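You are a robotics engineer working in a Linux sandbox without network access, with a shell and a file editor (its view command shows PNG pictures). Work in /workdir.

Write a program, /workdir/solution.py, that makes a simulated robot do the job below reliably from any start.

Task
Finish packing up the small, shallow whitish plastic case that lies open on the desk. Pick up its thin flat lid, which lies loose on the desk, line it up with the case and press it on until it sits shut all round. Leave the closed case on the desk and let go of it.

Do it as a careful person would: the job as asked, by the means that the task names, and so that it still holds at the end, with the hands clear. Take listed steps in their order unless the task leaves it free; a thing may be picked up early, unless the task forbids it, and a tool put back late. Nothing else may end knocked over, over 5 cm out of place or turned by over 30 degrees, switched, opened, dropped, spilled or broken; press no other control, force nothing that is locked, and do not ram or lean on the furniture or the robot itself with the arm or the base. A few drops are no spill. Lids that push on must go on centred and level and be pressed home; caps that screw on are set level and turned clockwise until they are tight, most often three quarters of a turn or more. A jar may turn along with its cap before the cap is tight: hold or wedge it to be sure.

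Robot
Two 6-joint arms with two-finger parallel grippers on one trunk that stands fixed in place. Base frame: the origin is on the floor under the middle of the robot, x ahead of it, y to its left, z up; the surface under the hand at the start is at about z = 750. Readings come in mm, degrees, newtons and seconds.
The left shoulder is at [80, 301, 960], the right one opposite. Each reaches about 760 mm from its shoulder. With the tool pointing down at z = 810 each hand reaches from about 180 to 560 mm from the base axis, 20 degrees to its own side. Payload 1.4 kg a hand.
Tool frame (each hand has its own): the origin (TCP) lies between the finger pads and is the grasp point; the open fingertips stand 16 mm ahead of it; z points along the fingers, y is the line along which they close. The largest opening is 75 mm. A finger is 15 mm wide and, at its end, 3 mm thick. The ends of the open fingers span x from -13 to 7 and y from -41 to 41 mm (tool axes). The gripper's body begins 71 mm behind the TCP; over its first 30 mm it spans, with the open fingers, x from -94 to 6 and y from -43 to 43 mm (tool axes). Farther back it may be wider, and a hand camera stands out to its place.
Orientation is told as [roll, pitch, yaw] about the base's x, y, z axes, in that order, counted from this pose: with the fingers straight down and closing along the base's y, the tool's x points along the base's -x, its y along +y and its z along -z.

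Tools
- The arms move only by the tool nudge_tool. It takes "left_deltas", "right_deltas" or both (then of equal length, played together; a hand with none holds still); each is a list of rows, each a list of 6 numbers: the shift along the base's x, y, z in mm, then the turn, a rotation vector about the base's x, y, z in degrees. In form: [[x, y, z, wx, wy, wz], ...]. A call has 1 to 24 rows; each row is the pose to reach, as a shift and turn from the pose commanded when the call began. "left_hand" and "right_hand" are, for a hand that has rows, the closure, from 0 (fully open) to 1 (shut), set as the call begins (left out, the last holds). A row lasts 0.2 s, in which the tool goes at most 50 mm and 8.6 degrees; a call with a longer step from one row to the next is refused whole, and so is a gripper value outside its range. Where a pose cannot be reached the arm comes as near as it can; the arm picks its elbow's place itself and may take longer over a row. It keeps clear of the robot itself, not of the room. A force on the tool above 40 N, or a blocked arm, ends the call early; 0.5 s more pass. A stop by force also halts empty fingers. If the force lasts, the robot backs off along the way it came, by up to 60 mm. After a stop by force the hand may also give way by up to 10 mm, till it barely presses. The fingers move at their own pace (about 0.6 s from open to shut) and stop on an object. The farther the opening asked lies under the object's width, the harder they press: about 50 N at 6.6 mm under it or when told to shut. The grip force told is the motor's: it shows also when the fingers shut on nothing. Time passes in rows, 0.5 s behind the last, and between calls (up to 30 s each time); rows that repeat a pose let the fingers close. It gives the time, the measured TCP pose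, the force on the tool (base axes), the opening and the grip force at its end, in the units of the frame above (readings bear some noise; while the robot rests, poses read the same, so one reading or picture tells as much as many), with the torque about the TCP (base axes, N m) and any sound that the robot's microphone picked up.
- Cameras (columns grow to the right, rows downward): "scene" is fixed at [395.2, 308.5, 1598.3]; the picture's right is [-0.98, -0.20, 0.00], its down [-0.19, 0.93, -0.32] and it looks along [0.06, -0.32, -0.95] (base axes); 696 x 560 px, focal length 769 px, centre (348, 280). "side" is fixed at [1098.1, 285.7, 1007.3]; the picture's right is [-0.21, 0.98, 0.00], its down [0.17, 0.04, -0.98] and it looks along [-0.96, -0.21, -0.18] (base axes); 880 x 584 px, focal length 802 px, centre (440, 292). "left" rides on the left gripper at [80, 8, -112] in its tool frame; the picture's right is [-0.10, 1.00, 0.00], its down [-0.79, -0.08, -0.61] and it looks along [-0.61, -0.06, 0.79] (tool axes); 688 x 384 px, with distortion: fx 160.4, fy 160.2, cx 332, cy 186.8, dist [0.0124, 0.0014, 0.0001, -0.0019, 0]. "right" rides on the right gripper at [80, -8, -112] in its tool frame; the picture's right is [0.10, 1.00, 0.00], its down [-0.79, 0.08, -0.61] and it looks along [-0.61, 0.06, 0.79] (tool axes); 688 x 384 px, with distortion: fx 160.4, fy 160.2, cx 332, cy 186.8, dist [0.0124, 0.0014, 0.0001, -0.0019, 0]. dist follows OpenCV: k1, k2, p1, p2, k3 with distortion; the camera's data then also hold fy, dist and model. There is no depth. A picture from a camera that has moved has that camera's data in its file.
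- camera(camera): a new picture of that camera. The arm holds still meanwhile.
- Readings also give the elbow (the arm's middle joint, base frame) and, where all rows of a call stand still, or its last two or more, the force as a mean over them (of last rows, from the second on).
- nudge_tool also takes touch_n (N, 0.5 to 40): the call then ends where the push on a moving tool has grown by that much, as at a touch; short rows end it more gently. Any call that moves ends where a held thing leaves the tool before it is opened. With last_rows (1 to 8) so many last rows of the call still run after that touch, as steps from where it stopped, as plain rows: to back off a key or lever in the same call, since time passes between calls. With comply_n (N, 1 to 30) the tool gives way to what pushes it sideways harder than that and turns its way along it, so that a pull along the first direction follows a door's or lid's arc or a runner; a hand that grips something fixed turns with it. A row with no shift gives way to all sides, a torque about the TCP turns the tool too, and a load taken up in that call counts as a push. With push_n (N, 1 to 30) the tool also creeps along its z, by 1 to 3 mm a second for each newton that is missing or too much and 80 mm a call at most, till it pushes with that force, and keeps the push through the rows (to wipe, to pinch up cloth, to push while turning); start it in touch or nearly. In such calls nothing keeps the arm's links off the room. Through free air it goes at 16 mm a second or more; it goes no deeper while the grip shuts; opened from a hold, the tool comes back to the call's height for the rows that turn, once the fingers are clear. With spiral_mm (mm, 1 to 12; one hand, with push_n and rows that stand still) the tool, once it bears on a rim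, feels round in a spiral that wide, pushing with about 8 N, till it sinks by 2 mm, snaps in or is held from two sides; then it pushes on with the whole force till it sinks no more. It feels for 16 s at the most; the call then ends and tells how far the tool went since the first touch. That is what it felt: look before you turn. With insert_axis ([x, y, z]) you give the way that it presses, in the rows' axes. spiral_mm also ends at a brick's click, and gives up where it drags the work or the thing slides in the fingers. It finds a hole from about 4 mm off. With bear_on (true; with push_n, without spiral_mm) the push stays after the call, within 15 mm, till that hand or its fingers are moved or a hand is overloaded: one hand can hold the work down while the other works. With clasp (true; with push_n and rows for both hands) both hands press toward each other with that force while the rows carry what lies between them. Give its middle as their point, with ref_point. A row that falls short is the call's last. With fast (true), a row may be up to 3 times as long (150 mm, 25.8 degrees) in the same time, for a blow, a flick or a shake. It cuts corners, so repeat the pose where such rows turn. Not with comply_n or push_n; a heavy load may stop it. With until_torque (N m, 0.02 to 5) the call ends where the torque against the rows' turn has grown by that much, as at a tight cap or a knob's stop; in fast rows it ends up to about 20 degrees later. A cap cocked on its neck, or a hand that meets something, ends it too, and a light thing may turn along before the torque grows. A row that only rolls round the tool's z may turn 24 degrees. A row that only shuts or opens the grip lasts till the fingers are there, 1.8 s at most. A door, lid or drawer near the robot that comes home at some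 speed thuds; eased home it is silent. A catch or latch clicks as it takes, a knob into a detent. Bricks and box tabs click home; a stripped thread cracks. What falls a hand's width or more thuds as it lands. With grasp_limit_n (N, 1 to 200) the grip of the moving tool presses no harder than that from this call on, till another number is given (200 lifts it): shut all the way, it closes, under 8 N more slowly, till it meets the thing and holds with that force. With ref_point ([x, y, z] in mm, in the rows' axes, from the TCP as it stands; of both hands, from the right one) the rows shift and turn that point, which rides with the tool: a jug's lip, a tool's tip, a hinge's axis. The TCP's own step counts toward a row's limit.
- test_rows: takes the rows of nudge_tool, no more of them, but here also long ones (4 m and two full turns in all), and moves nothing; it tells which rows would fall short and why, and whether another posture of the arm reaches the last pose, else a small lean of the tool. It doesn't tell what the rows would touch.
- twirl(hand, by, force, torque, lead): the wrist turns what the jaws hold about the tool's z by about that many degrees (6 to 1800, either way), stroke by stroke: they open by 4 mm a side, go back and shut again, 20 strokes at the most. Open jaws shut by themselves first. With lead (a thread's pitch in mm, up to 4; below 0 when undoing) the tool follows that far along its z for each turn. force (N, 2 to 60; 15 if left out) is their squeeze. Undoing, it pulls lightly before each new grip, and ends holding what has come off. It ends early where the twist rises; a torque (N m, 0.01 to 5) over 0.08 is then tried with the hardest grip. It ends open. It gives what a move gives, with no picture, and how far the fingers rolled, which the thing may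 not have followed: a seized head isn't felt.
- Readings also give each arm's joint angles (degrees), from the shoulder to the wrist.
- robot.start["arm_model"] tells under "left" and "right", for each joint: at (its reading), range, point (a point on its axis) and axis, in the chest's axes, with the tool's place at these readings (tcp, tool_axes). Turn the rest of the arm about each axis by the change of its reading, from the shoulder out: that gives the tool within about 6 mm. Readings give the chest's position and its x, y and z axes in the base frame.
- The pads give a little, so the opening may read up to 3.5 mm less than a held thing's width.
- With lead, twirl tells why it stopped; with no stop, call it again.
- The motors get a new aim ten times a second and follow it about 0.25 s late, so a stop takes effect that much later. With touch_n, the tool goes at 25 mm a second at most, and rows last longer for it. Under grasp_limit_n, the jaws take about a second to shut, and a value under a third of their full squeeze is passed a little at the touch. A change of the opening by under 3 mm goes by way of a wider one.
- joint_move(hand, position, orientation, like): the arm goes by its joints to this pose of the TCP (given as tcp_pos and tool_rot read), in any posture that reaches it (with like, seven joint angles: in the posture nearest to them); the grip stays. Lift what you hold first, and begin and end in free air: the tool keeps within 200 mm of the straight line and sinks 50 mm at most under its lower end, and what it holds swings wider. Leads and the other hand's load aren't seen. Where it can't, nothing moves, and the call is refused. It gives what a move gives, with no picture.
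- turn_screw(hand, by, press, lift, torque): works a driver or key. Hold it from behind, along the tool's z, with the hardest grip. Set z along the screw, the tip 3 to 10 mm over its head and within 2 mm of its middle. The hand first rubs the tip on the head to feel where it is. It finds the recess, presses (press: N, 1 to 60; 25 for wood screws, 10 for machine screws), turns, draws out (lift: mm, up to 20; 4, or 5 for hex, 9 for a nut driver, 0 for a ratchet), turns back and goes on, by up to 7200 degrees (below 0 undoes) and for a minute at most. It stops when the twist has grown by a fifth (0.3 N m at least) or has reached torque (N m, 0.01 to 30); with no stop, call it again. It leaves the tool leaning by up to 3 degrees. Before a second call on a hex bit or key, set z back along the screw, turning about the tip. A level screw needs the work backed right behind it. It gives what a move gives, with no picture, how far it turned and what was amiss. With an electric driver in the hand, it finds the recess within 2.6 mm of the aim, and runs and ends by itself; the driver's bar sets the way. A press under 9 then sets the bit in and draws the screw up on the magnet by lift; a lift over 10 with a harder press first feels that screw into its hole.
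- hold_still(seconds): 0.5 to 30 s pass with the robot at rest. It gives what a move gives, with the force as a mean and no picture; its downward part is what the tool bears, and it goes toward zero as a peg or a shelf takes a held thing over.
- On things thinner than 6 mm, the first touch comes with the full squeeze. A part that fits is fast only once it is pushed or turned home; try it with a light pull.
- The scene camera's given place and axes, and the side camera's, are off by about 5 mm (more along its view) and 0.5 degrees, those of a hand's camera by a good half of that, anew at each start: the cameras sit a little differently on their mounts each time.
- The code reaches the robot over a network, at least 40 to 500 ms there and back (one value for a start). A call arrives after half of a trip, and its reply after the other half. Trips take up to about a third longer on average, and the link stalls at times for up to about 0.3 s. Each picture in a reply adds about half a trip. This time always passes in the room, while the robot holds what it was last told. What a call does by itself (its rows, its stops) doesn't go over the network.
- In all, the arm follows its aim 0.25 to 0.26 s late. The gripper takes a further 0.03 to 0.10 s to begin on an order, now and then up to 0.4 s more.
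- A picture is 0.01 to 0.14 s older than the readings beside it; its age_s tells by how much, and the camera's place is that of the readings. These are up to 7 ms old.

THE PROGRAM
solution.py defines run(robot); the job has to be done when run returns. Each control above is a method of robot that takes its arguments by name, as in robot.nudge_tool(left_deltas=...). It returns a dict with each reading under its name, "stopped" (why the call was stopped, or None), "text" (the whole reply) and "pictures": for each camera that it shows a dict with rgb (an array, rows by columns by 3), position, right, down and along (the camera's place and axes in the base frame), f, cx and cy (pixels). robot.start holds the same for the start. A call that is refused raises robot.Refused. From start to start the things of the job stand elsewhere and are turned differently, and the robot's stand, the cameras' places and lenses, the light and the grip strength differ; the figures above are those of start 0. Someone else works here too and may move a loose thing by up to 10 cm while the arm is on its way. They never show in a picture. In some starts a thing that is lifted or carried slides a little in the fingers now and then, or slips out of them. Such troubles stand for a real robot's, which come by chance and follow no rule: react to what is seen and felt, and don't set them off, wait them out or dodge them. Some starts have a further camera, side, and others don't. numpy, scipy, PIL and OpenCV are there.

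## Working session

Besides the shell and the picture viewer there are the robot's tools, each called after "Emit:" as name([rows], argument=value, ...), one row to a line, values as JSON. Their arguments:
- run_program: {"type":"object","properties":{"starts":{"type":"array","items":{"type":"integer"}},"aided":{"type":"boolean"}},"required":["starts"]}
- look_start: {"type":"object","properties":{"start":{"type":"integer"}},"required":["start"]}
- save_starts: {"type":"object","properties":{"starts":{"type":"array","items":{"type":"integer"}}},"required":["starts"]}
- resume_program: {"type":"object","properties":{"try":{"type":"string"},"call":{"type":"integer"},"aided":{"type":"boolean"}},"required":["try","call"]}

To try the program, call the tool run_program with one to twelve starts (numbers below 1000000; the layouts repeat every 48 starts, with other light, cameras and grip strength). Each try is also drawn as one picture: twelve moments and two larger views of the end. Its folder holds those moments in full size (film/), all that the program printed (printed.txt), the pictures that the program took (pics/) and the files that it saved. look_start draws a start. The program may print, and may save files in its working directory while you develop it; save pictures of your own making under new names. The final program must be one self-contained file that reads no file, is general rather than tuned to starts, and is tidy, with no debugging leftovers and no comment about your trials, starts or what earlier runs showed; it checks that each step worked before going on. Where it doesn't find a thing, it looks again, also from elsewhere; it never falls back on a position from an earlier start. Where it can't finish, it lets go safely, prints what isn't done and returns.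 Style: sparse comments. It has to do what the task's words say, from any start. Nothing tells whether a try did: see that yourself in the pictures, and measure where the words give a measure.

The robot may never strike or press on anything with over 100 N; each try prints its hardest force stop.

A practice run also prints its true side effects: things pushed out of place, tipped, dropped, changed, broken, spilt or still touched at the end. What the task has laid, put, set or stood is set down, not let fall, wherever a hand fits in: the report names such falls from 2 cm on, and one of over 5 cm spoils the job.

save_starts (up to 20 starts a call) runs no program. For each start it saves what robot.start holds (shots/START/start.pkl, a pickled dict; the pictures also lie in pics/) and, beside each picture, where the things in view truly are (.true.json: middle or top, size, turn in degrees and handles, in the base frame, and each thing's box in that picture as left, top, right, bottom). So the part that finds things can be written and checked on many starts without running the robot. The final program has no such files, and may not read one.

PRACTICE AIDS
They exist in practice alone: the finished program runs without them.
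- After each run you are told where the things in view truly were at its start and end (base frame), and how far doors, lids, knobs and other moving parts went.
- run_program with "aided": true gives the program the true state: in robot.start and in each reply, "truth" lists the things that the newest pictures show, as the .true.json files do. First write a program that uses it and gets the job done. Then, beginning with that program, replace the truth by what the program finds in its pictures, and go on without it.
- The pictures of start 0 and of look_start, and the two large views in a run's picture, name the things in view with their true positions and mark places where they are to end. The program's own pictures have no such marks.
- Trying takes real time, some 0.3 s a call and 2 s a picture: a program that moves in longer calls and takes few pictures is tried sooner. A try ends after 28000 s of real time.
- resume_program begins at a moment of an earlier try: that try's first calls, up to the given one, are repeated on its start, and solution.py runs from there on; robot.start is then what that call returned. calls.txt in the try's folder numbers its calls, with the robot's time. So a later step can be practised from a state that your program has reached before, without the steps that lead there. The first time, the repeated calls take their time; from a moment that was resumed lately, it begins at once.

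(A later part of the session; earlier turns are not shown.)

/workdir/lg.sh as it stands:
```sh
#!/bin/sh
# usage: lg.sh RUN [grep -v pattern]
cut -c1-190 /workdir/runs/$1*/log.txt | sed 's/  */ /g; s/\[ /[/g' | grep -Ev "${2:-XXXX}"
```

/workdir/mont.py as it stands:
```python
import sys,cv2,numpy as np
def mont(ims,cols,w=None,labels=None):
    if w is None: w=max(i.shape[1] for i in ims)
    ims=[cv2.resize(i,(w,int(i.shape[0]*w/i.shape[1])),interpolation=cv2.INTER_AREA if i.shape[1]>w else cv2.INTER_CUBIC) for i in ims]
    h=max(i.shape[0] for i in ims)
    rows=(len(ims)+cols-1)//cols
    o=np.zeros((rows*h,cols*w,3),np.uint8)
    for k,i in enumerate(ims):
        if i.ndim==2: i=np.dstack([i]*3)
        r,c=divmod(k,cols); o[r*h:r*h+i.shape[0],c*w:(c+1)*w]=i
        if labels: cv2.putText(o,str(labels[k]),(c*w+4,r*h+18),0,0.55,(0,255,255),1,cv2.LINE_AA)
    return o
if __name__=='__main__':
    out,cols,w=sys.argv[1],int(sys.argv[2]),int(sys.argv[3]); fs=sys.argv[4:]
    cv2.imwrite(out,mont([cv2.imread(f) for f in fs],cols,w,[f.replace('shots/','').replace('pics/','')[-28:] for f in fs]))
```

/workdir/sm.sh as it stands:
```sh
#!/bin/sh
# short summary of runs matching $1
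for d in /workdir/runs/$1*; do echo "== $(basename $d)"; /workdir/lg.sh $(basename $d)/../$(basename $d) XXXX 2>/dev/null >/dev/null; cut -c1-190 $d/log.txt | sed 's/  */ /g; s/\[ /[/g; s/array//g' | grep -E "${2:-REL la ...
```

Emit:
run_program(starts=[59,37,25,28,11,12], aided=true)

```text
start 59: the program ran to its end; ended at 456 s after 215 calls; force stops 0; side effects: none; picture: runs/029_start59/film.png
truly, at the start (base frame, mm): small plastic case middle [547.0, -62.0, 756.0], turned 45.0 degrees; plastic case lid middle [474.0, -49.0, 752.0], turned -135.0 degrees; pen middle [573.0, -219.0, 755.0], turned -65.0 degrees; stubby screwdriver middle [629.0, -148.0, 766.0], turned -25.0 degrees; right control key middle [709.0, -276.0, 775.0], slid to -0.0 (shut 0.0, open 4.0); computer mouse middle [651.0, -396.0, 769.0], turned -129.0 degrees; menu key middle [723.0, -258.0, 775.0], slid to -0.0 (shut 0.0, open 4.0); function key middle [738.0, -239.0, 775.0], slid to -0.0 (shut 0.0, open 4.0); right shift key middle [732.0, -277.0, 776.0], slid to -0.0 (shut 0.0, open 4.0); right alt key middle [752.0, -220.0, 775.0], slid to -0.0 (shut 0.0, open 4.0); cereal bowl middle [530.0, -544.0, 784.0], turned -135.0 degrees; slash key middle [754.0, -249.0, 775.0], slid to -0.0 (shut 0.0, open 4.0); enter key middle [744.0, -292.0, 776.0], slid to -0.0 (shut 0.0, open 4.0)
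truly, at the end (base frame, mm): small plastic case middle [487.0, -107.0, 756.0], turned 116.0 degrees; kitchen scale middle [283.0, -594.0, 759.0], turned -135.0 degrees; kitchen scale tare button middle [183.0, -572.0, 769.0], slid to -0.0 (shut 0.0, open 2.0); cereal bowl middle [530.0, -544.0, 784.0], turned -135.0 degrees; dock power button middle [489.0, -645.0, 802.0], slid to -0.0 (shut 0.0, open 2.0); dock copy button middle [433.0, -701.0, 802.0], slid to -0.0 (shut 0.0, open 2.0); drive dock middle [481.0, -693.0, 776.0], turned -135.0 degrees; computer mouse middle [651.0, -396.0, 769.0], turned -129.0 degrees; pen middle [573.0, -219.0, 755.0], turned -65.0 degrees; plastic case lid middle [487.0, -107.0, 763.0], turned -65.0 degrees
truly, parts that move: right control key slides from 0 (shut) to 4 (open) mm: -0 at the start, -0 to -0 on the way, -0 at the end; menu key slides from 0 (shut) to 4 (open) mm: -0 at the start, -0 to -0 on the way, -0 at the end; function key slides from 0 (shut) to 4 (open) mm: -0 at the start, -0 to -0 on the way, -0 at the end; right shift key slides from 0 (shut) to 4 (open) mm: -0 at the start, -0 to -0 on the way, -0 at the end; right alt key slides from 0 (shut) to 4 (open) mm: -0 at the start, -0 to -0 on the way, -0 at the end; slash key slides from 0 (shut) to 4 (open) mm: -0 at the start, -0 to -0 on the way, -0 at the end; enter key slides from 0 (shut) to 4 (open) mm: -0 at the start, -0 to -0 on the way, -0 at the end; kitchen scale tare button slides from 0 (shut) to 2 (open) mm: -0 at the start, -0 to -0 on the way, -0 at the end
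Setback: dropped.
Setback: the lid is not properly in the fingers.
Setback: the lid is not properly in the fingers.
Setback: the lid is not properly in the fingers.
Setback: the case is not where it was.
Setback: the case is not where it was.
Setback: the lid is not properly in the fingers.
Setback: dropped.
The case is shut.

start 37: the program ran to its end; ended at 393 s after 191 calls; force stops 0; side effects: none; picture: runs/029_start37/film.png
truly, at the start (base frame, mm): small plastic case middle [532.0, -14.0, 756.0], turned 168.0 degrees; plastic case lid middle [438.0, -85.0, 752.0], turned -135.0 degrees; pen middle [537.0, -255.0, 755.0], turned -65.0 degrees; stubby screwdriver middle [594.0, -184.0, 766.0], turned -25.0 degrees
truly, at the end (base frame, mm): small plastic case middle [456.0, -29.0, 756.0], turned -170.0 degrees; kitchen scale middle [247.0, -629.0, 759.0], turned -135.0 degrees; kitchen scale tare button middle [148.0, -607.0, 769.0], slid to -0.0 (shut 0.0, open 2.0); cereal bowl middle [495.0, -580.0, 784.0], turned -135.0 degrees; drive dock middle [445.0, -728.0, 776.0], turned -135.0 degrees; pen middle [537.0, -255.0, 755.0], turned -65.0 degrees; computer mouse middle [615.0, -431.0, 769.0], turned -129.0 degrees; stubby screwdriver middle [594.0, -184.0, 766.0], turned -25.0 degrees
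truly, parts that move: kitchen scale tare button slides from 0 (shut) to 2 (open) mm: -0 at the start, -0 to -0 on the way, -0 at the end; dock power button slides from 0 (shut) to 2 (open) mm: -0 at the start, -0 to -0 on the way, -0 at the end; dock copy button slides from 0 (shut) to 2 (open) mm: -0 at the start, -0 to -0 on the way, -0 at the end; right control key slides from 0 (shut) to 4 (open) mm: -0 at the start, -0 to -0 on the way, -0 at the end; space key slides from 0 (shut) to 4 (open) mm: -0 at the start, -0 to -0 on the way, -0 at the end; left alt key slides from 0 (shut) to 4 (open) mm: -0 at the start, -0 to -0 on the way, -0 at the end; menu key slides from 0 (shut) to 4 (open) mm: -0 at the start, -0 to -0 on the way, -0 at the end; function key slides from 0 (shut) to 4 (open) mm: -0 at the start, -0 to -0 on the way, -0 at the end
Setback: dropped.
Setback: the lid or the case is not in sight.
Setback: the lid is not properly in the fingers.
Setback: dropped.
The case is shut.

start 25: the program ran to its end; ended at 397 s after 188 calls; force stops 0; side effects: none; picture: runs/029_start25/film.png
truly, at the start (base frame, mm): small plastic case middle [513.0, 47.0, 756.0], turned 156.0 degrees; plastic case lid middle [474.0, -49.0, 752.0], turned -135.0 degrees; pen middle [573.0, -219.0, 755.0], turned -65.0 degrees; stubby screwdriver middle [629.0, -148.0, 766.0], turned -25.0 degrees
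truly, at the end (base frame, mm): small plastic case middle [389.0, -26.0, 756.0], turned -134.0 degrees; kitchen scale middle [283.0, -594.0, 759.0], turned -135.0 degrees; kitchen scale tare button middle [183.0, -572.0, 769.0], slid to -0.0 (shut 0.0, open 2.0); cereal bowl middle [530.0, -544.0, 784.0], turned -135.0 degrees; drive dock middle [481.0, -693.0, 776.0], turned -135.0 degrees; computer mouse middle [651.0, -396.0, 769.0], turned -129.0 degrees; pen middle [573.0, -219.0, 755.0], turned -65.0 degrees
truly, parts that move: kitchen scale tare button slides from 0 (shut) to 2 (open) mm: -0 at the start, -0 to -0 on the way, -0 at the end; dock power button slides from 0 (shut) to 2 (open) mm: -0 at the start, -0 to -0 on the way, -0 at the end; dock copy button slides from 0 (shut) to 2 (open) mm: -0 at the start, -0 to -0 on the way, -0 at the end; space key slides from 0 (shut) to 4 (open) mm: -0 at the start, -0 to -0 on the way, -0 at the end; right alt key slides from 0 (shut) to 4 (open) mm: -0 at the start, -0 to -0 on the way, -0 at the end; left alt key slides from 0 (shut) to 4 (open) mm: -0 at the start, -0 to -0 on the way, -0 at the end; function key slides from 0 (shut) to 4 (open) mm: -0 at the start, -0 to -0 on the way, -0 at the end; system key slides from 0 (shut) to 4 (open) mm: -0 at the start, -0 to -0 on the way, -0 at the end
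Setback: the left arm was stopped: stopped in row 13 (left hand): the held thing left the tool; the commanded pose is now the measured one.
Setback: dropped.
Setback: dropped.
The case is shut.

start 28: the program ran to its end; ended at 558 s after 287 calls; force stops 0; side effects: none; picture: runs/029_start28/film.png
truly, at the start (base frame, mm): small plastic case middle [547.0, 91.0, 756.0], turned 152.0 degrees; plastic case lid middle [509.0, -85.0, 752.0], turned -135.0 degrees; pen middle [608.0, -255.0, 755.0], turned -65.0 degrees; stubby screwdriver middle [665.0, -184.0, 766.0], turned -25.0 degrees; right control key middle [744.0, -312.0, 775.0], slid to -0.0 (shut 0.0, open 4.0); menu key middle [759.0, -293.0, 775.0], slid to -0.0 (shut 0.0, open 4.0)
truly, at the end (base frame, mm): small plastic case middle [420.0, -34.0, 756.0], turned -177.0 degrees; kitchen scale tare button middle [218.0, -607.0, 769.0], slid to -0.0 (shut 0.0, open 2.0); kitchen scale middle [318.0, -629.0, 759.0], turned -135.0 degrees; cereal bowl middle [566.0, -580.0, 784.0], turned -135.0 degrees; drive dock middle [516.0, -728.0, 776.0], turned -135.0 degrees; pen middle [608.0, -255.0, 755.0], turned -65.0 degrees
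truly, parts that move: right control key slides from 0 (shut) to 4 (open) mm: -0 at the start, -0 to -0 on the way, -0 at the end; menu key slides from 0 (shut) to 4 (open) mm: -0 at the start, -0 to -0 on the way, -0 at the end; dock power button slides from 0 (shut) to 2 (open) mm: -0 at the start, -0 to -0 on the way, -0 at the end; space key slides from 0 (shut) to 4 (open) mm: -0 at the start, -0 to -0 on the way, -0 at the end; left control key slides from 0 (shut) to 4 (open) mm: -0 at the start, -0 to -0 on the way, -0 at the end; right alt key slides from 0 (shut) to 4 (open) mm: -0 at the start, -0 to -0 on the way, -0 at the end; function key slides from 0 (shut) to 4 (open) mm: -0 at the start, -0 to -0 on the way, -0 at the end; slash key slides from 0 (shut) to 4 (open) mm: -0 at the start, -0 to -0 on the way, -0 at the end
Setback: dropped.
Setback: dropped.
Not done: the lid is not pressed onto the case.

start 11: the program ran to its end; ended at 1048 s after 600 calls; force stops 0; side effects: card box was pushed out of place; card box was dropped, not set down; picture: runs/029_start11/film.png
truly, at the start (base frame, mm): small plastic case middle [547.0, -62.0, 756.0], turned 45.0 degrees; plastic case lid middle [474.0, -49.0, 752.0], turned -135.0 degrees; pen middle [573.0, -219.0, 755.0], turned -65.0 degrees; stubby screwdriver middle [629.0, -148.0, 766.0], turned -25.0 degrees
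truly, at the end (base frame, mm): small plastic case middle [281.0, -483.0, 774.0], turned 45.0 degrees; plastic case lid middle [317.0, -378.0, 752.0], turned 127.0 degrees; kitchen scale middle [283.0, -594.0, 759.0], turned -135.0 degrees; kitchen scale tare button middle [183.0, -572.0, 769.0], slid to -0.0 (shut 0.0, open 2.0); cereal bowl middle [530.0, -544.0, 784.0], turned -135.0 degrees; drive dock middle [481.0, -693.0, 776.0], turned -135.0 degrees; computer mouse middle [651.0, -396.0, 769.0], turned -129.0 degrees; pen middle [573.0, -219.0, 755.0], turned -65.0 degrees
truly, parts that move: kitchen scale tare button slides from 0 (shut) to 2 (open) mm: -0 at the start, -0 to -0 on the way, -0 at the end; dock power button slides from 0 (shut) to 2 (open) mm: -0 at the start, -0 to -0 on the way, -0 at the end; dock copy button slides from 0 (shut) to 2 (open) mm: -0 at the start, -0 to -0 on the way, -0 at the end; right control key slides from 0 (shut) to 4 (open) mm: -0 at the start, -0 to -0 on the way, -0 at the end; menu key slides from 0 (shut) to 4 (open) mm: -0 at the start, -0 to -0 on the way, -0 at the end; function key slides from 0 (shut) to 4 (open) mm: -0 at the start, -0 to -0 on the way, -0 at the end; right alt key slides from 0 (shut) to 4 (open) mm: -0 at the start, -0 to -0 on the way, -0 at the end; right shift key slides from 0 (shut) to 4 (open) mm: -0 at the start, -0 to -0 on the way, -0 at the end
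Setback: dropped.
Setback: dropped.
Setback: the right arm was stopped: stopped in row 3 (right hand): the held thing left the tool; the commanded pose is now the measured one.
Setback: the lid or the case is not in sight.
Setback: the lid or the case is not in sight.
Setback: the lid or the case is not in sight.
Setback: the lid or the case is not in sight.
Setback: the lid or the case is not in sight.
Setback: the lid or the case is not in sight.
Setback: the lid or the case is not in sight.
Setback: the lid or the case is not in sight.
Setback: the lid or the case is not in sight.
Setback: the lid or the case is not in sight.
Setback: the lid or the case is not in sight.
Not done: the lid is not pressed onto the case.

start 12: the program ran to its end; ended at 635 s after 261 calls; force stops 0; side effects: screwdriver was pushed out of place; picture: runs/029_start12/film.png
truly, at the start (base frame, mm): small plastic case middle [605.0, -10.0, 756.0], turned 153.0 degrees; plastic case lid middle [438.0, -14.0, 752.0], turned -135.0 degrees; pen middle [537.0, -184.0, 755.0], turned -65.0 degrees; stubby screwdriver middle [594.0, -113.0, 766.0], turned -25.0 degrees; right control key middle [673.0, -241.0, 775.0], slid to -0.0 (shut 0.0, open 4.0); menu key middle [688.0, -222.0, 775.0], slid to -0.0 (shut 0.0, open 4.0); computer mouse middle [615.0, -361.0, 769.0], turned -129.0 degrees; function key middle [703.0, -203.0, 775.0], slid to -0.0 (shut 0.0, open 4.0); right shift key middle [697.0, -241.0, 776.0], slid to -0.0 (shut 0.0, open 4.0)
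truly, at the end (base frame, mm): small plastic case middle [414.0, -95.0, 756.0], turned -147.0 degrees; kitchen scale middle [248.0, -559.0, 759.0], turned -135.0 degrees; kitchen scale tare button middle [148.0, -537.0, 769.0], slid to -0.0 (shut 0.0, open 2.0); dock power button middle [454.0, -609.0, 802.0], slid to -0.0 (shut 0.0, open 2.0); cereal bowl middle [495.0, -509.0, 784.0], turned -135.0 degrees; drive dock middle [446.0, -658.0, 776.0], turned -135.0 degrees; computer mouse middle [615.0, -361.0, 769.0], turned -129.0 degrees; pen middle [537.0, -184.0, 755.0], turned -65.0 degrees; sponge middle [682.0, -470.0, 766.0]
truly, parts that move: right control key slides from 0 (shut) to 4 (open) mm: -0 at the start, -0 to -0 on the way, -0 at the end; menu key slides from 0 (shut) to 4 (open) mm: -0 at the start, -0 to -0 on the way, -0 at the end; function key slides from 0 (shut) to 4 (open) mm: -0 at the start, -0 to -0 on the way, -0 at the end; right shift key slides from 0 (shut) to 4 (open) mm: -0 at the start, -0 to -0 on the way, -0 at the end; dock power button slides from 0 (shut) to 2 (open) mm: -0 at the start, -0 to -0 on the way, -0 at the end; dock copy button slides from 0 (shut) to 2 (open) mm: -0 at the start, -0 to -0 on the way, -0 at the end; space key slides from 0 (shut) to 4 (open) mm: -0 at the start, -0 to -0 on the way, -0 at the end; left alt key slides from 0 (shut) to 4 (open) mm: -0 at the start, -0 to -0 on the way, -0 at the end
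Setback: the case is not where it was.
Setback: dropped.
Setback: the lid is not where it was.
Setback: the lid is not where it was.
Setback: the lid is not where it was.
Setback: the lid is not where it was.
Setback: the lid is not where it was.
Setback: the lid is not where it was.
Setback: the lid is not where it was.
Setback: the lid is not where it was.
Setback: the lid is not where it was.
Not done: the lid is not pressed onto the case.
```

```bash
cd /workdir && P='DROP|TRUTH|regrip|sight pile| down|SETBACK|survey|search|direct|relocate|SNAP'; for s in 59 37; do ./sm.sh 029_start$s "$P" | cut -c1-130| head -70; done
```

```text
== 029_start59
survey {'lid': ([479.4, -46.2, 755. , 45. ]), 'case': ([552.9, -57.5, 762. , 45. ])}
direct right [0. 22. -0.] 25
 down [-0.2 0.1 -4.5 -0. 0. -0.1] tilt 22.0
DROP 35 4
 TRUTH [([547.0, -62.0, 756.0], 44.0, 0), ([527.0, -32.0, 752.0], -135.0, 0)]
SETBACK dropped
survey {'lid': ([532.4, -25.7, 755. , 45. ])}
 sight pile 0.99 [523.2 -31. 764.3] [-1.1 4.7 43.8]
 sight pile 1.0 [522.8 -30.6 763.4] [-0.6 3.6 43.5]
 sight pile 1.0 [521.9 -31.6 762.8] [-1. 3.6 43.6]
 down [0.5 -0.6 1.1 0.1 -0.2 -0.1]
SETBACK the lid is not properly in the fingers
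survey {'lid': ([517.6, -13.6, 755. , 45. ]), 'case': ([538.8, -44.8, 762. , 45. ])}
 sight pile 0.99 [512.7 -8.7 753.2] [0.5 -0.5 42.8]
 sight pile 1.0 [505.2 -19.8 767.2] [-0.3 5.8 43.5]
 sight pile 1.0 [506.2 -23.1 766.7] [-0.3 4.8 43.5]
 down [0.5 0.2 0.1 0. 0. -0. ]
SETBACK the lid is not properly in the fingers
survey {'lid': ([506.3, -0.9, 755. , 45. ]), 'case': ([526.1, -34.9, 762. , 45. ])}
 sight pile 0.99 [502.2 3. 753.4] [1.2 -0.6 43.2]
 sight pile 0.99 [501.1 4.3 754. ] [1.2 -0.5 43.4]
 sight pile 1.0 [493.6 -7.7 764.1] [-0.5 3.7 43.6]
 sight pile 1.0 [494.3 -11.5 765.9] [-0.6 3.7 43.4]
 down [-0.9 0. -0.4 -0. 0. 0. ]
SETBACK the lid is not properly in the fingers
survey {'lid': ([514.6, -7.2, 755. , 50. ]), 'case': ([536.7, -40.1, 762. , 53. ])}
 sight pile 0.97 [503.9 -15.2 767. ] [0.3 5.9 49.4]
 sight pile 1.0 [503.3 -18.1 766.3] [0.4 5. 49. ]
 sight pile 0.99 [503.3 -18.8 764. ] [0.5 4.4 48.9]
 down [-1.6 -0.5 -1.4 0.1 0.4 -0.2]
SETBACK the case is not where it was
survey {'lid': ([486.5, -32. , 755. , 45. ])}
 sight pile 0.99 [476.2 -38.5 763.1] [-0.4 3.4 44. ]
 sight pile 0.99 [474.1 -41.1 762.9] [-0.2 3.1 43.9]
 sight pile 0.98 [474.6 -42.9 761.2] [-0. 2.4 43.8]
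 down [-2.2 0.2 3.3 0. 0.2 0.1]
SETBACK the case is not where it was
survey {'lid': ([482.9, -35.6, 755. , 45. ])}
 sight pile 0.99 [471.9 -41.2 762.3] [-0.1 3.2 43.6]
 sight pile 1.0 [468.8 -44.5 762.4] [-0.2 2.9 43.3]
 sight pile 0.95 [468.5 -47.6 761.7] [-0.2 2.4 42.9]
 down [-0.3 -1.2 0.6 -0.2 0.2 -0.3]
SETBACK the lid is not properly in the fingers
survey {'lid': ([464.1, -20.8, 755. , 55. ]), 'case': ([495. , -62.6, 762. , 60. ])}
relocate case right [3. 15. -0.] [495. -105. 762.] 114.13457351041882
 down [-0.3 -0.7 -13. -0.1 0.2 0.2] tilt 15.0
survey {'lid': ([464.1, -20.8, 755. , 55. ]), 'case': ([496.3, -104.4, 762. , 115. ])}
direct right [3. 8. -0.] 29
 down [0.1 -0.1 -4. 0.1 0.3 0. ] tilt 8.0
DROP 16 0
 TRUTH [([489.0, -108.0, 756.0], 116.0, 0), ([486.0, -93.0, 765.0], -59.0, 0)]
SETBACK dropped
survey {'lid': ([495. , -91.4, 755. , 120. ])}
 sight pile 1.0 [486.8 -89.3 766.2] [0.6 0.1 119.7]
 sight pile 1.0 [486.7 -87.6 766.8] [-0.1 0.4 119.5]
 sight pile 1.0 [485.8 -87.1 766.5] [-0.3 1.1 119.4]
 down [-0.2 -0.5 -0.7 0. 0. 0.1]
SNAP True 14
survey {'lid': ([496.3, -104.4, 755. , 115. ])}
== 029_start37
survey {'lid': ([436.3, -89.3, 755. , 45. ]), 'case': ([527.6, -18.4, 762. , 170. ])}
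direct right [0. 22. -0.] 27
 down [-1.1 -0.9 -1. -0.5 0.6 -0.1] tilt 27.0
DROP 7 4
 TRUTH [([532.0, -14.0, 756.0], 168.0, 0), ([517.0, -45.0, 757.0], 168.0, 20)]
SETBACK dropped
survey {'lid': ([515.2, -48.7, 755. , 170. ])}
 sight pile 0.94 [535. -17.3 756.2] [-0.3 0.7 -7.7]
 sight pile 0.89 [533.6 -15.5 741.5] [1.1 9.2 -6.8]
 sight pile 0.86 [547.9 -17.3 730.8] [-0.3 0.9 -7.7]
search {'lid': ([515.2, -48.7, 755. , 170. ])}
SETBACK the lid or the case is not in sight
survey {'lid': ([515.2, -48.7, 755. , 170. ])}
 sight pile 0.92 [533.2 -17.2 757.3] [-0.3 1.5 -7.2]
 sight pile 0.89 [534.7 -15. 740. ] [1.8 8.3 -6.6]
 sight pile 0.88 [531.4 -17.4 761.9] [-1.3 1.9 -7.5]
 sight pile 0.91 [532. -16.7 762.5] [-0.7 1.4 -7.7]
 down [-1.4 -0.6 2.9 -0.3 0.2 -0.1]
SETBACK the lid is not properly in the fingers
survey {'lid': ([505.5, -95.7, 755. , 10. ]), 'case': ([528.6, -35.9, 762. , 170. ])}
relocate case right [3. 21. -0.] [450. -30. 762.] -165.29796978329867
 down [-0.2 -0.4 -8.6 -0.2 0.1 -0. ] tilt 22.0
survey {'lid': ([505.5, -95.7, 755. , 10. ]), 'case': ([454.3, -35.7, 762. , 10. ])}
direct right [0. 10. -0.] 13
 down [-0.8 -0.9 -0.4 0.3 0.6 0.1] tilt 10.0
DROP 21 -6
 TRUTH [([457.0, -30.0, 756.0], -170.0, 0), ([455.0, -63.0, 757.0], -169.0, 21)]
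SETBACK dropped
survey {'case': ([454.3, -35.7, 762. , 10. ])}
 sight pile 1.0 [455.7 -68.3 762.1] [20.3 4. 14.4]
 sight pile 1.0 [457.1 -69. 760.3] [20. 2.8 14.3]
 sight pile 1.0 [457.6 -68.4 758.1] [18.9 1.9 13.9]
 sight pile 0.98 [457.2 -67. 757.8] [19.8 1.9 14. ]
 down poke [-2.4 -0.3 -1. -0.1 0.2 0.1]
 TRUTH [([457.0, -30.0, 756.0], -170.0, 0), ([455.0, -63.0, 757.0], -169.0, 21)]
 TRUTH [([457.0, -29.0, 756.0], -170.0, 0), ([456.0, -68.0, 752.0], -170.0, 0)]
survey {'lid': ([453.8, -73.3, 755. , 10. ]), 'case': ([454.1, -34.7, 762. , 10. ])}
 sight pile 1.0 [456.5 -71.4 752.6] [1.9 -0.4 14.3]
 sight pile 1.0 [456.3 -70.1 752.5] [0.4 -0.7 14.4]
 sight pile 1.0 [456.4 -70.4 752.4] [0.1 -0.9 14.2]
direct right [1. 6. -0.] 32
 down [-1.8 -2.8 -1.1 -0.3 0.6 -0.1] tilt 6.0
SNAP True 20
survey {'lid': ([455.9, -33.3, 755. , 10. ])}
```

```bash
cd /workdir && P='DROP|TRUTH|regrip|sight pile| down|SETBACK|survey|search|direct|relocate|SNAP'; for s in 28 11 12; do ./sm.sh 029_start$s "$P" | cut -c1-130| head -48; done
```

```text
== 029_start28
survey {'lid': ([515.5, -83.6, 755. , 45. ]), 'case': ([553.1, 92.1, 762. , 153. ])}
relocate case left [2. 18. -0.] [435. -45. 762.] -165.76340743303354
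 down [0.9 -0.6 -12.9 -0. -0.1 -0.1] tilt 18.0
survey {'lid': ([515.5, -83.6, 755. , 45. ]), 'case': ([428.5, -39.2, 762. , 10. ])}
direct right [0. 10. -0.] 14
 down [-0.4 1. -6.9 0. -0.5 0. ] tilt 10.0
DROP 27 1
 TRUTH [([423.0, -40.0, 756.0], -171.0, 0), ([430.0, -77.0, 752.0], -174.0, 0)]
SETBACK dropped
survey {'lid': ([437.2, -77.3, 755. , 10. ]), 'case': ([428.5, -39.2, 762. , 10. ])}
 sight pile 1.0 [428.8 -91.6 752.7] [-0.3 -1.1 5.6]
 sight pile 1.0 [429.1 -91.9 753.1] [-0.8 -0.6 5.3]
 sight pile 1.0 [429. -91.1 753.1] [-0.7 -0.6 5.6]
direct right [1. 6. -0.] 32
 down [-0. 0.5 -7.1 -0.1 0.1 0.2] tilt 6.0
DROP 37 -5
 TRUTH [([423.0, -40.0, 756.0], -171.0, 0), ([385.0, -57.0, 761.0], -157.0, 18)]
SETBACK dropped
survey {}
 sight pile 1.0 [390.3 -65.5 762.6] [2.3 -18.2 19.9]
 sight pile 0.98 [384.8 -77.5 760.6] [-3.3 -15.5 21. ]
 sight pile 1.0 [385.3 -75.1 760.1] [-3.9 -15.7 20.9]
 sight pile 1.0 [384.6 -72.5 759.9] [-3.8 -15.9 21.3]
 down poke [0. -1.5 -4.3 -0.3 0. 0.1]
 TRUTH [([423.0, -39.0, 756.0], -171.0, 0), ([385.0, -57.0, 761.0], -157.0, 20)]
 TRUTH [([423.0, -39.0, 756.0], -172.0, 0), ([382.0, -56.0, 761.0], -157.0, 17)]
survey {'lid': ([386.3, -54.7, 755. , 20. ])}
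 sight pile 1.0 [388.6 -67.3 764.2] [-0.1 -19.3 19.5]
 sight pile 1.0 [382.4 -76.6 760.5] [-3.8 -14.2 21. ]
 sight pile 1.0 [383.2 -74.1 759. ] [-3.3 -14.8 21. ]
 sight pile 1.0 [382.3 -71.2 759.7] [-4.2 -14.6 21.3]
 down poke [-1. -1.2 -4.6 -0.2 0.3 -0.2]
 TRUTH [([423.0, -39.0, 756.0], -172.0, 0), ([382.0, -56.0, 760.0], -157.0, 19)]
 TRUTH [([422.0, -38.0, 756.0], -174.0, 0), ([378.0, -54.0, 760.0], -155.0, 16)]
survey {'lid': ([382.2, -53.9, 755. , 25. ])}
 sight pile 1.0 [384.1 -64.2 762.1] [0. -16.5 22.6]
 sight pile 1.0 [378.3 -74.6 760.1] [-4.6 -12.7 23.6]
 sight pile 1.0 [378.7 -71.9 758.6] [-3.9 -13.2 23.6]
 sight pile 1.0 [377.9 -69.7 759.5] [-4.6 -13. 23.9]
 down poke [0.8 -0.3 -4.4 -0.1 0.1 -0. ]
 TRUTH [([422.0, -37.0, 756.0], -174.0, 0), ([378.0, -53.0, 760.0], -155.0, 17)]
 TRUTH [([422.0, -37.0, 756.0], -175.0, 0), ([374.0, -52.0, 760.0], -155.0, 15)]
survey {'lid': ([379.3, -53. , 755. , 20. ])}
 sight pile 1.0 [380.9 -63.5 761.1] [-0.2 -16.2 21.9]
 sight pile 1.0 [374.8 -73.4 759.7] [-4.6 -12. 23. ]
 sight pile 1.0 [375.3 -70.9 758.9] [-4.7 -12.3 23. ]
 sight pile 1.0 [374.7 -68. 758.8] [-4.6 -12.5 23.3]
== 029_start11
survey {'lid': ([473.7, -53.2, 755. , 45. ]), 'case': ([545.2, -63.8, 762. , 45. ])}
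direct right [0. 20. -0.] 23
 down [-0.1 1.1 -4.3 0. -0.1 -0. ] tilt 20.0
DROP 9 2
 TRUTH [([547.0, -62.0, 756.0], 45.0, 0), ([543.0, -53.0, 765.0], -133.0, 0)]
SETBACK dropped
survey {'lid': ([547.3, -54.7, 755. , 45. ])}
 sight pile 1.0 [542.9 -45.3 766.2] [0.4 0.3 45.8]
 sight pile 1.0 [541.7 -43.7 766.2] [0.7 0.2 46.1]
 sight pile 0.93 [542. -44.1 766.2] [0.9 0.1 46. ]
 down [-2.7 -2.2 -1.3 0. 0.5 -0.4]
DROP 20 -1
 TRUTH [([538.0, -54.0, 756.0], 49.0, 0), ([528.0, -40.0, 765.0], -116.0, 0)]
SETBACK dropped
survey {'lid': ([532.5, -42. , 755. , 65. ])}
 sight pile 1.0 [526.2 -34.3 766.5] [-0.4 1.1 62.8]
 sight pile 0.98 [525.4 -31.6 766. ] [0.2 0.7 62.8]
 sight pile 1.0 [525.5 -31.5 766. ] [0.1 0.9 62.9]
 down [-0.6 0.8 -0.4 -0.1 0.2 0.2]
SETBACK the right arm was stopped: stopped in row 3 (right hand): the held thing left the tool; the commanded pose is now the meas
survey {}
 sight pile 0.26 [526.5 -25.1 795.4] [0.4 1.6 41.7]
 sight pile 0.19 [533. -4.8 774.3] [-4.1 1.4 43.2]
 sight pile 0.21 [528.3 -19.8 789.5] [1.6 1.9 42.9]
search {}
SETBACK the lid or the case is not in sight
survey {}
 sight pile 0.22 [528.1 -12.8 785.8] [-6.1 -2.7 42.3]
 sight pile 0.19 [532.5 -11.4 779.9] [-6. 6.1 45.8]
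 sight pile 0.26 [530.2 -11.9 783.1] [-4.8 -6. 41.1]
search {}
SETBACK the lid or the case is not in sight
survey {}
 sight pile 0.24 [530.9 -4. 774.5] [3.3 -3.3 41.9]
 sight pile 0.22 [536.7 -0.6 769.9] [-0.3 3.1 44. ]
 sight pile 0.17 [533.7 -5.7 774.4] [-3.5 -7.1 49.3]
search {}
SETBACK the lid or the case is not in sight
survey {}
 sight pile 0.21 [529.1 -11.2 782. ] [-1.8 -3.9 43.9]
 sight pile 0.21 [536.5 -2.1 771.7] [-5.3 2.5 44.6]
 sight pile 0.28 [531.7 -10.9 781.1] [3.3 0.1 46.1]
search {}
SETBACK the lid or the case is not in sight
survey {}
 sight pile 0.22 [529.8 -8.1 779.2] [1. -6.9 39.1]
 sight pile 0.27 [555.1 -12.4 774.4] [-31.9 -17.1 57. ]
== 029_start12
survey {'lid': ([438.4, -8. , 755. , 45. ]), 'case': ([604.8, -2.9, 762. , 155. ])}
relocate case left [2. 36. -0.] [435. -105. 762.] -172.54732143682043
SETBACK the case is not where it was
survey {'lid': ([438.4, -8. , 755. , 45. ]), 'case': ([663.2, -40.9, 762. , 152. ])}
 down [0.5 0.9 -2.4 0.2 -0.1 0.2]
 TRUTH [([663.0, -48.0, 756.0], 152.0, 0)]
 TRUTH [([620.0, -67.0, 756.0], 151.0, 0), ([438.0, -14.0, 752.0], -135.0, 0)]
survey {'lid': ([438.4, -8. , 755. , 45. ]), 'case': ([620.1, -60. , 762. , 153. ])}
relocate case right [2. 45. -9.] [405. -90. 762.] -148.6925804308349
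 down [0.1 0.7 -14. -0.4 -0. 0.4] tilt 45.0
survey {'lid': ([438.4, -8. , 755. , 45. ]), 'case': ([414.2, -88.7, 762. , 35. ])}
direct right [0. 6. -0.] 7
 down [-0.7 1. -9.3 -0.1 0. 0.2] tilt 6.0
DROP 32 -4
 TRUTH [([414.0, -95.0, 756.0], -147.0, 0), ([396.0, -62.0, 757.0], -158.0, 21)]
SETBACK dropped
survey {'lid': ([396.9, -56.9, 755. , 25. ])}
 sight pile 1.0 [393.2 -58.1 762.1] [-19.9 -3. 21.2]
 sight pile 1.0 [392.4 -57.8 761.9] [-19.1 -3.2 21.4]
 sight pile 1.0 [392.1 -57.8 761. ] [-19.1 -3.3 21.2]
 down poke [0.3 0. -6.4 0.1 0. 0. ]
 TRUTH [([414.0, -95.0, 756.0], -147.0, 0), ([396.0, -62.0, 757.0], -158.0, 21)]
 TRUTH [([414.0, -95.0, 756.0], -147.0, 0), ([395.0, -59.0, 752.0], -155.0, 0)]
survey {'lid': ([394.3, -53.7, 755. , 25. ]), 'case': ([414.8, -89.5, 762. , 35. ])}
 sight pile 1.0 [393.2 -56.7 756.7] [1.3 1. 23.9]
 sight pile 1.0 [393.8 -57.2 756.2] [1.4 0.4 23.8]
 sight pile 1.0 [393.6 -56.7 755.7] [0.8 0.6 23.6]
direct left [3. 24. -0.] 41
SETBACK the lid is not where it was
survey {'lid': ([394.3, -53.7, 755. , 25. ]), 'case': ([414.8, -89.5, 762. , 35. ])}
 sight pile 1.0 [392.7 -55.5 756.7] [1.5 1. 24.2]
 sight pile 1.0 [392.4 -55.5 756.4] [0.3 0.5 24. ]
 sight pile 1.0 [392.6 -55.6 755.9] [1.3 0.7 23.9]
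direct left [3. 26. -0.] 43
SETBACK the lid is not where it was
survey {'lid': ([394.3, -53.7, 755. , 25. ]), 'case': ([414.8, -89.5, 762. , 35. ])}
 sight pile 1.0 [393.1 -56.2 756.8] [0.9 0.7 23.9]
 sight pile 1.0 [393.4 -57.5 756.4] [0.2 0.7 23.5]
 sight pile 1.0 [394. -57.2 755.6] [1.4 0.7 23.6]
direct left [3. 26. -0.] 43
SETBACK the lid is not where it was
survey {'lid': ([394.3, -53.7, 755. , 25. ]), 'case': ([414.8, -89.5, 762. , 35. ])}
 sight pile 1.0 [393.5 -57.2 756.9] [1.3 0.7 23.9]
 sight pile 1.0 [393.9 -57.2 756.2] [1. 0.5 23.7]
 sight pile 1.0 [393.1 -56.6 755.8] [0.9 0.7 23.7]
direct left [3. 26. -0.] 43
SETBACK the lid is not where it was
```

```bash
cd /workdir && ./lg.sh 029_start11 | grep -B14 -A14 "stopped in row 3" | head -34 | cut -c1-150; echo; ./lg.sh 029_start12 | awk '/not where it was/{f=1} f{print; n++} n>62{exit}' | cut -c1-130 | grep -v "pic "
```

```text
 r t103.9 [534.2 -43. 824.3] lag [-1.1 -0.3 4.9 -0.1 -0.2 -0.5] Fz -0.9 op 57.5
 [pic 15 right t103.9]
 sight pile 1.0 [526.2 -34.3 766.5] [-0.4 1.1 62.8]
 off [-5.2 7.9 -65.4 0.1 0.2 -1.7] level 2
 r t106.7 [529.1 -34.9 799.8] lag [2.9 0.4 7.2 0.5 -0.2 0.3] Fz 0.8 op 57.5
 [pic 16 right t106.7]
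 sight pile 0.98 [525.4 -31.6 766. ] [0.2 0.7 62.8]
 off [-0.9 2.5 -41.5 0.1 -0.4 -0.2] level 1
 r t109.3 [528.6 -33.3 782.5] lag [3.4 -0.6 8.5 0.6 -0.4 0.1] Fz 1.4 op 57.5
 [pic 17 right t109.3]
 sight pile 1.0 [525.5 -31.5 766. ] [0.1 0.9 62.9]
 off [-0.3 1.1 -24.2 -0.1 -0.2 0.2] level 0
 r t112.9 [527.7 -31.4 757.9] lag [2.4 1.6 7.8 0.5 -0.2 -0.1] Fz 0.9 op 57.5
 down [-0.6 0.8 -0.4 -0.1 0.2 0.2]
 !! ['stopped in row 3 (right hand): the held thing left the tool; the commanded pose is now the measured one']
 r t115.3 [527.4 -33.5 755.1] lag [2.2 -0.5 5. 0.4 -0.2 -0.3] Fz 1.1 op 15.4
SETBACK the right arm was stopped: stopped in row 3 (right hand): the held thing left the tool; the commanded pose is now the measured one
 r t117.2 [482.1 -60.6 860.6] lag [2.4 0.1 -4.4 -0. 0.1 -0.1] Fz 0.5 op 5.8
 r t121.0 [275.9 -449.5 936.5] lag [3.2 -0.2 -3.4 0.2 0.2 0.4] Fz 0.6 op 5.8
 [pic 18 scene t121.0]
survey {}
 !! ['heard: thud']
 r t127.6 [513. -46.7 871.4] lag [2.5 -2.8 6.4 -0.4 -0.2 -0.3] Fz -0.9 op 57.6
 r t129.1 [528. -35.7 825.4] lag [-2.3 -3.1 6. -0.5 -0. -0.2] Fz 0.2 op 57.6
 [pic 19 right t129.1]
 sight pile 0.26 [526.5 -25.1 795.4] [0.4 1.6 41.7]
 r t132.1 [529. -32.7 787.8] lag [1.2 0.2 6.7 -0.3 -0.3 -0.3] Fz 1.5 op 57.6
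 [pic 20 right t132.1]
 sight pile 0.19 [533. -4.8 774.3] [-4.1 1.4 43.2]
 r t134.7 [531.1 -32.2 816.5] lag [-1.1 0.3 -11.2 -0.8 0.8 0.3] Fz -2.8 op 57.6
 [pic 21 right t134.7]

SETBACK the case is not where it was
 l t48.9 [593.8 -13.9 854.3] lag [-0.1 2.4 -10.7 0.6 1.1 0.2] Fz 1.3 op 56.2
 l t53.8 [275.2 452.8 939.4] lag [2.3 3.5 -0.6 0.2 0.4 -0.3] Fz 0.4 op 56.2
survey {'lid': array([438.4, -8. , 755. , 45. ]), 'case': array([663.2, -40.9, 762. , 152. ])}
drag case
 r t64.3 [650.2 -44.5 869.9] lag [-3.3 0.6 4.9 0.1 0.4 -0.1] Fz -0.9 op 0.1
 r t65.7 [671.1 -37.6 837.5] lag [2.4 1. 5.5 0.4 -0.4 -0.2] Fz 0.0 op 0.1
 sight case rough 0.98 q 0.99 [660.4 -42.5 765.1] [2.4 -3.2 150. ]
 off [-3.8 -6. -72.3 2.3 1.5 -0.1] level 2
 r t68.5 [664.2 -42.8 801.9] lag [-5.1 1.1 -12. -1. 0.8 0.3] Fz -0.9 op 0.1
 sight case rough 0.93 q 1.0 [662.7 -47.9 763.7] [0.2 -0.1 149.8]
 off [4.2 -2.8 -38.2 0.4 -0.2 -0.3] level 1
 r t71.0 [667.9 -43.4 789.2] lag [-0.7 3.3 8.5 -0.2 -0.2 0.3] Fz 0.9 op 0.1
 sight case rough 0.92 q 0.99 [662.5 -47.7 760.8] [0.4 0.1 150.2]
 off [0.4 -1.9 -28.5 -0.1 0.1 -0.1] level 0
 r t75.0 [668.8 -44.5 749.6] lag [2.9 3.6 13.4 0.4 -0.8 -0.1] Fz 3.0 op 0.1
 down [0.5 0.9 -2.4 0.2 -0.1 0.2]
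 TRUTH [([663.0, -48.0, 756.0], 152.0, 0)]
 r t79.6 [607.3 -70.4 756.2] lag [5.5 3.7 2.5 0.5 -1. -0.3] Fz -1.3 op 0.1
 TRUTH [([620.0, -67.0, 756.0], 151.0, 0), ([438.0, -14.0, 752.0], -135.0, 0)]
 r t82.2 [605.6 -71.2 792.9] lag [-4.8 -0.6 -12.2 -0.4 0.9 0. ] Fz -2.6 op 0.1
 r t83.7 [575.1 -84.2 860.6] lag [2.8 0.9 -4.4 -0. 0.1 0.1] Fz -0.7 op 0.1
 r t87.9 [278.1 -451.7 937.8] lag [5.1 -2.8 -2.2 -0. -0.2 -0.1] Fz 1.1 op 0.1
survey {'lid': array([438.4, -8. , 755. , 45. ]), 'case': array([620.1, -60. , 762. , 153. ])}
 cost case 95.0
relocate case right [2. 45. -9.] [405. -90. 762.] -148.6925804308349
 r t109.2 [598.2 -60. 869.5] lag [-3.4 0.5 4.5 -0.1 0.2 0.3] Fz 0.5 op 56.2
 r t110.6 [608.1 -55. 846.3] lag [-4. 0.9 4.3 -0.2 0.4 0.3] Fz -0.1 op 56.2
 sight case rough 0.9 q 0.96 [619.3 -67.2 761.1] [1.1 0.8 148.8]
 off [5. -7.1 -85.1 -0.1 0.6 -4.5] level 2
 r t113.7 [612.6 -62.9 811.4] lag [-0.1 2.6 5. 0.5 -0.1 0.6] Fz -0.3 op 56.2
 sight case rough 0.82 q 0.99 [621.2 -67.8 761.8] [-0.1 0.2 148.7]
 off [0.9 0. -49.7 -0.2 -0.3 -0.1] level 1
 r t116.6 [610.4 -63.9 787.3] lag [-0.6 -1.1 4. 0.3 -0. 0. ] Fz 0.5 op 56.2
 sight case rough 0.73 q 0.94 [620.2 -66.1 762. ] [-0.1 -1.8 149.3]
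 off [1.9 1.9 -25.3 1.4 -0.8 0.7] level 0
 r t120.6 [612.3 -61.4 748. ] lag [2.5 3.7 13.3 -0.1 -0.9 0.2] Fz 2.6 op 56.3
 down [0.1 0.7 -14. -0.4 -0. 0.4] tilt 45.0
 r t123.6 [612.6 -62.7 747.7] lag [2.9 2.3 13.1 -0.7 -1. 0.3] Fz 3.4 op 33.6
 r t125.4 [610.8 -63.7 774.5] lag [-4.7 -1.5 -12. -0.8 1. 0.1] Fz -2.6 op 33.6
 r t130.2 [396.1 -100.8 778.6] lag [-2.3 0.6 -5.4 -0.6 0.7 -0.3] Fz -3.9 op 33.5
 r t131.9 [394.6 -101.7 759.6] lag [0.6 2.1 3.1 -0. 0. -0. ] Fz 1.8 op 33.5
 r t133.6 [404.2 -98.6 749.8] lag [9.9 6.2 11.3 1.4 -2.5 0.3] Fz 4.4 op 33.7
 r t135.2 [402. -99.9 748.3] lag [7.8 4.8 9.7 1.1 -2. 0.3] Fz 3.9 op 55.5
 r t137.4 [401.8 -99.9 788.7] lag [-3.6 -1.1 -5.4 -0.2 0.6 0.3] Fz -3.2 op 55.3
 r t139.2 [372.4 -117.1 866. ] lag [3.6 2.1 1. 0.3 -0.6 0. ] Fz -0.2 op 55.3
 r t142.6 [272.6 -448.7 939.2] lag [-0.5 0.2 -0.8 -0. -0.1 0. ] Fz -2.2 op 55.3
survey {'lid': array([438.4, -8. , 755. , 45. ]), 'case': array([414.2, -88.7, 762. , 35. ])}
direct right [0. 6. -0.] 7
 r t150.6 [418. -21.7 866.2] lag [-0.5 1.5 1.2 0.1 -0.3 -0.4] Fz -0.4 op 57.4
 r t152.2 [437. -7.2 820.8] lag [-1.3 0.8 5.8 0.3 -0.3 -0.4] Fz -0.1 op 57.4
```

View /workdir/runs/029_start12/film.png

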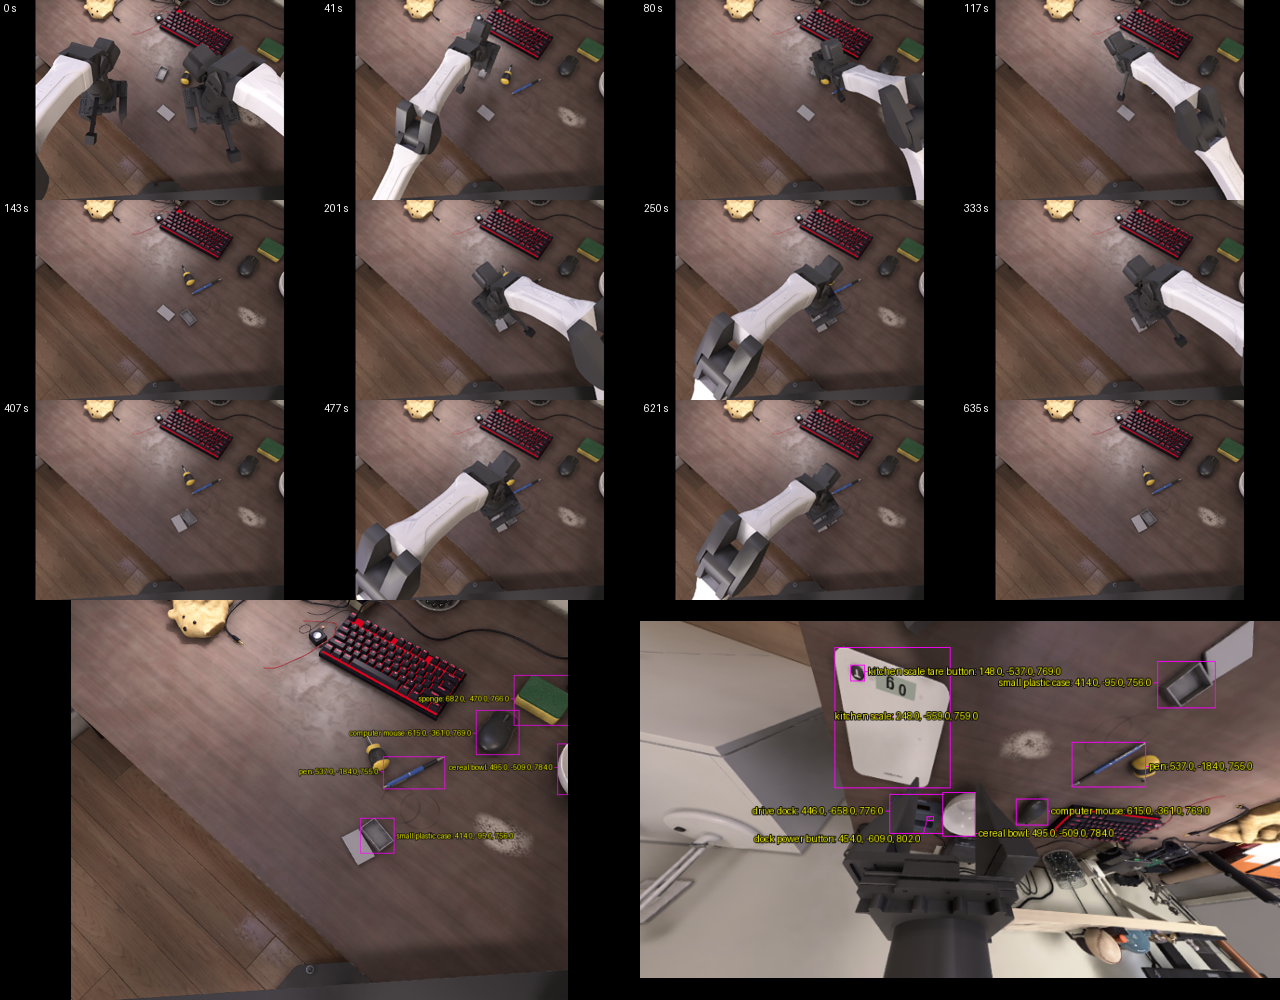

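```bash
cd /workdir && python3 - <<'EOF'
import pickle,cv2,numpy as np
from mont import mont
P=pickle.load(open('runs/029_start12/pics.pkl','rb'))
ims=[];lab=[]
for i,cam,st in P[:22]:
    t={x['name']:x for x in st.get('truth',[])}
    s=t.get('stubby screwdriver')
    print(i,cam,st['time'],s and (s['centre'],s['yaw'],s.get('size')))
    if cam=='scene' and len(ims)<6:
        ims.append(st['pictures'][cam]['rgb'][110:310,310:510,::-1]);lab.append(str(i))
cv2.imwrite('v/c.png',mont(ims,3,400,lab))
EOF
```

```text
0 scene 5.7 None
1 left 32.1 ([594.0, -113.0, 766.0], -25.0, [95.0, 36.0, 33.0])
2 left 35.2 ([594.0, -113.0, 766.0], -25.0, [95.0, 36.0, 33.0])
3 left 40.4 ([594.0, -113.0, 766.0], -25.0, [95.0, 36.0, 33.0])
4 left 45.4 ([594.0, -113.0, 766.0], -25.0, [95.0, 36.0, 33.0])
5 scene 53.8 None
6 right 65.7 ([594.0, -113.0, 766.0], -25.0, [95.0, 36.0, 33.0])
7 right 68.5 ([594.0, -113.0, 766.0], -25.0, [95.0, 36.0, 33.0])
8 right 71.0 ([594.0, -113.0, 766.0], -25.0, [95.0, 36.0, 33.0])
9 side 75.0 ([594.0, -113.0, 766.0], -25.0, [95.0, 36.0, 33.0])
10 side 79.6 ([594.0, -113.0, 766.0], -25.0, [95.0, 36.0, 33.0])
11 scene 87.9 None
12 right 110.6 ([594.0, -113.0, 766.0], -25.0, [95.0, 36.0, 33.0])
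13 right 113.7 ([594.0, -113.0, 766.0], -25.0, [95.0, 36.0, 33.0])
14 right 116.6 ([594.0, -113.0, 766.0], -25.0, [95.0, 36.0, 33.0])
15 scene 142.6 None
16 right 152.2 ([591.0, -108.0, 766.0], 14.0, [95.0, 36.0, 33.0])
17 right 154.9 ([591.0, -108.0, 766.0], 14.0, [95.0, 36.0, 33.0])
18 right 157.5 ([591.0, -108.0, 766.0], 14.0, [95.0, 36.0, 33.0])
19 right 168.8 ([591.0, -108.0, 766.0], 14.0, [95.0, 36.0, 33.0])
20 right 172.7 ([591.0, -108.0, 766.0], 14.0, [95.0, 36.0, 33.0])
21 right 180.0 ([591.0, -108.0, 766.0], 14.0, [95.0, 36.0, 33.0])
```

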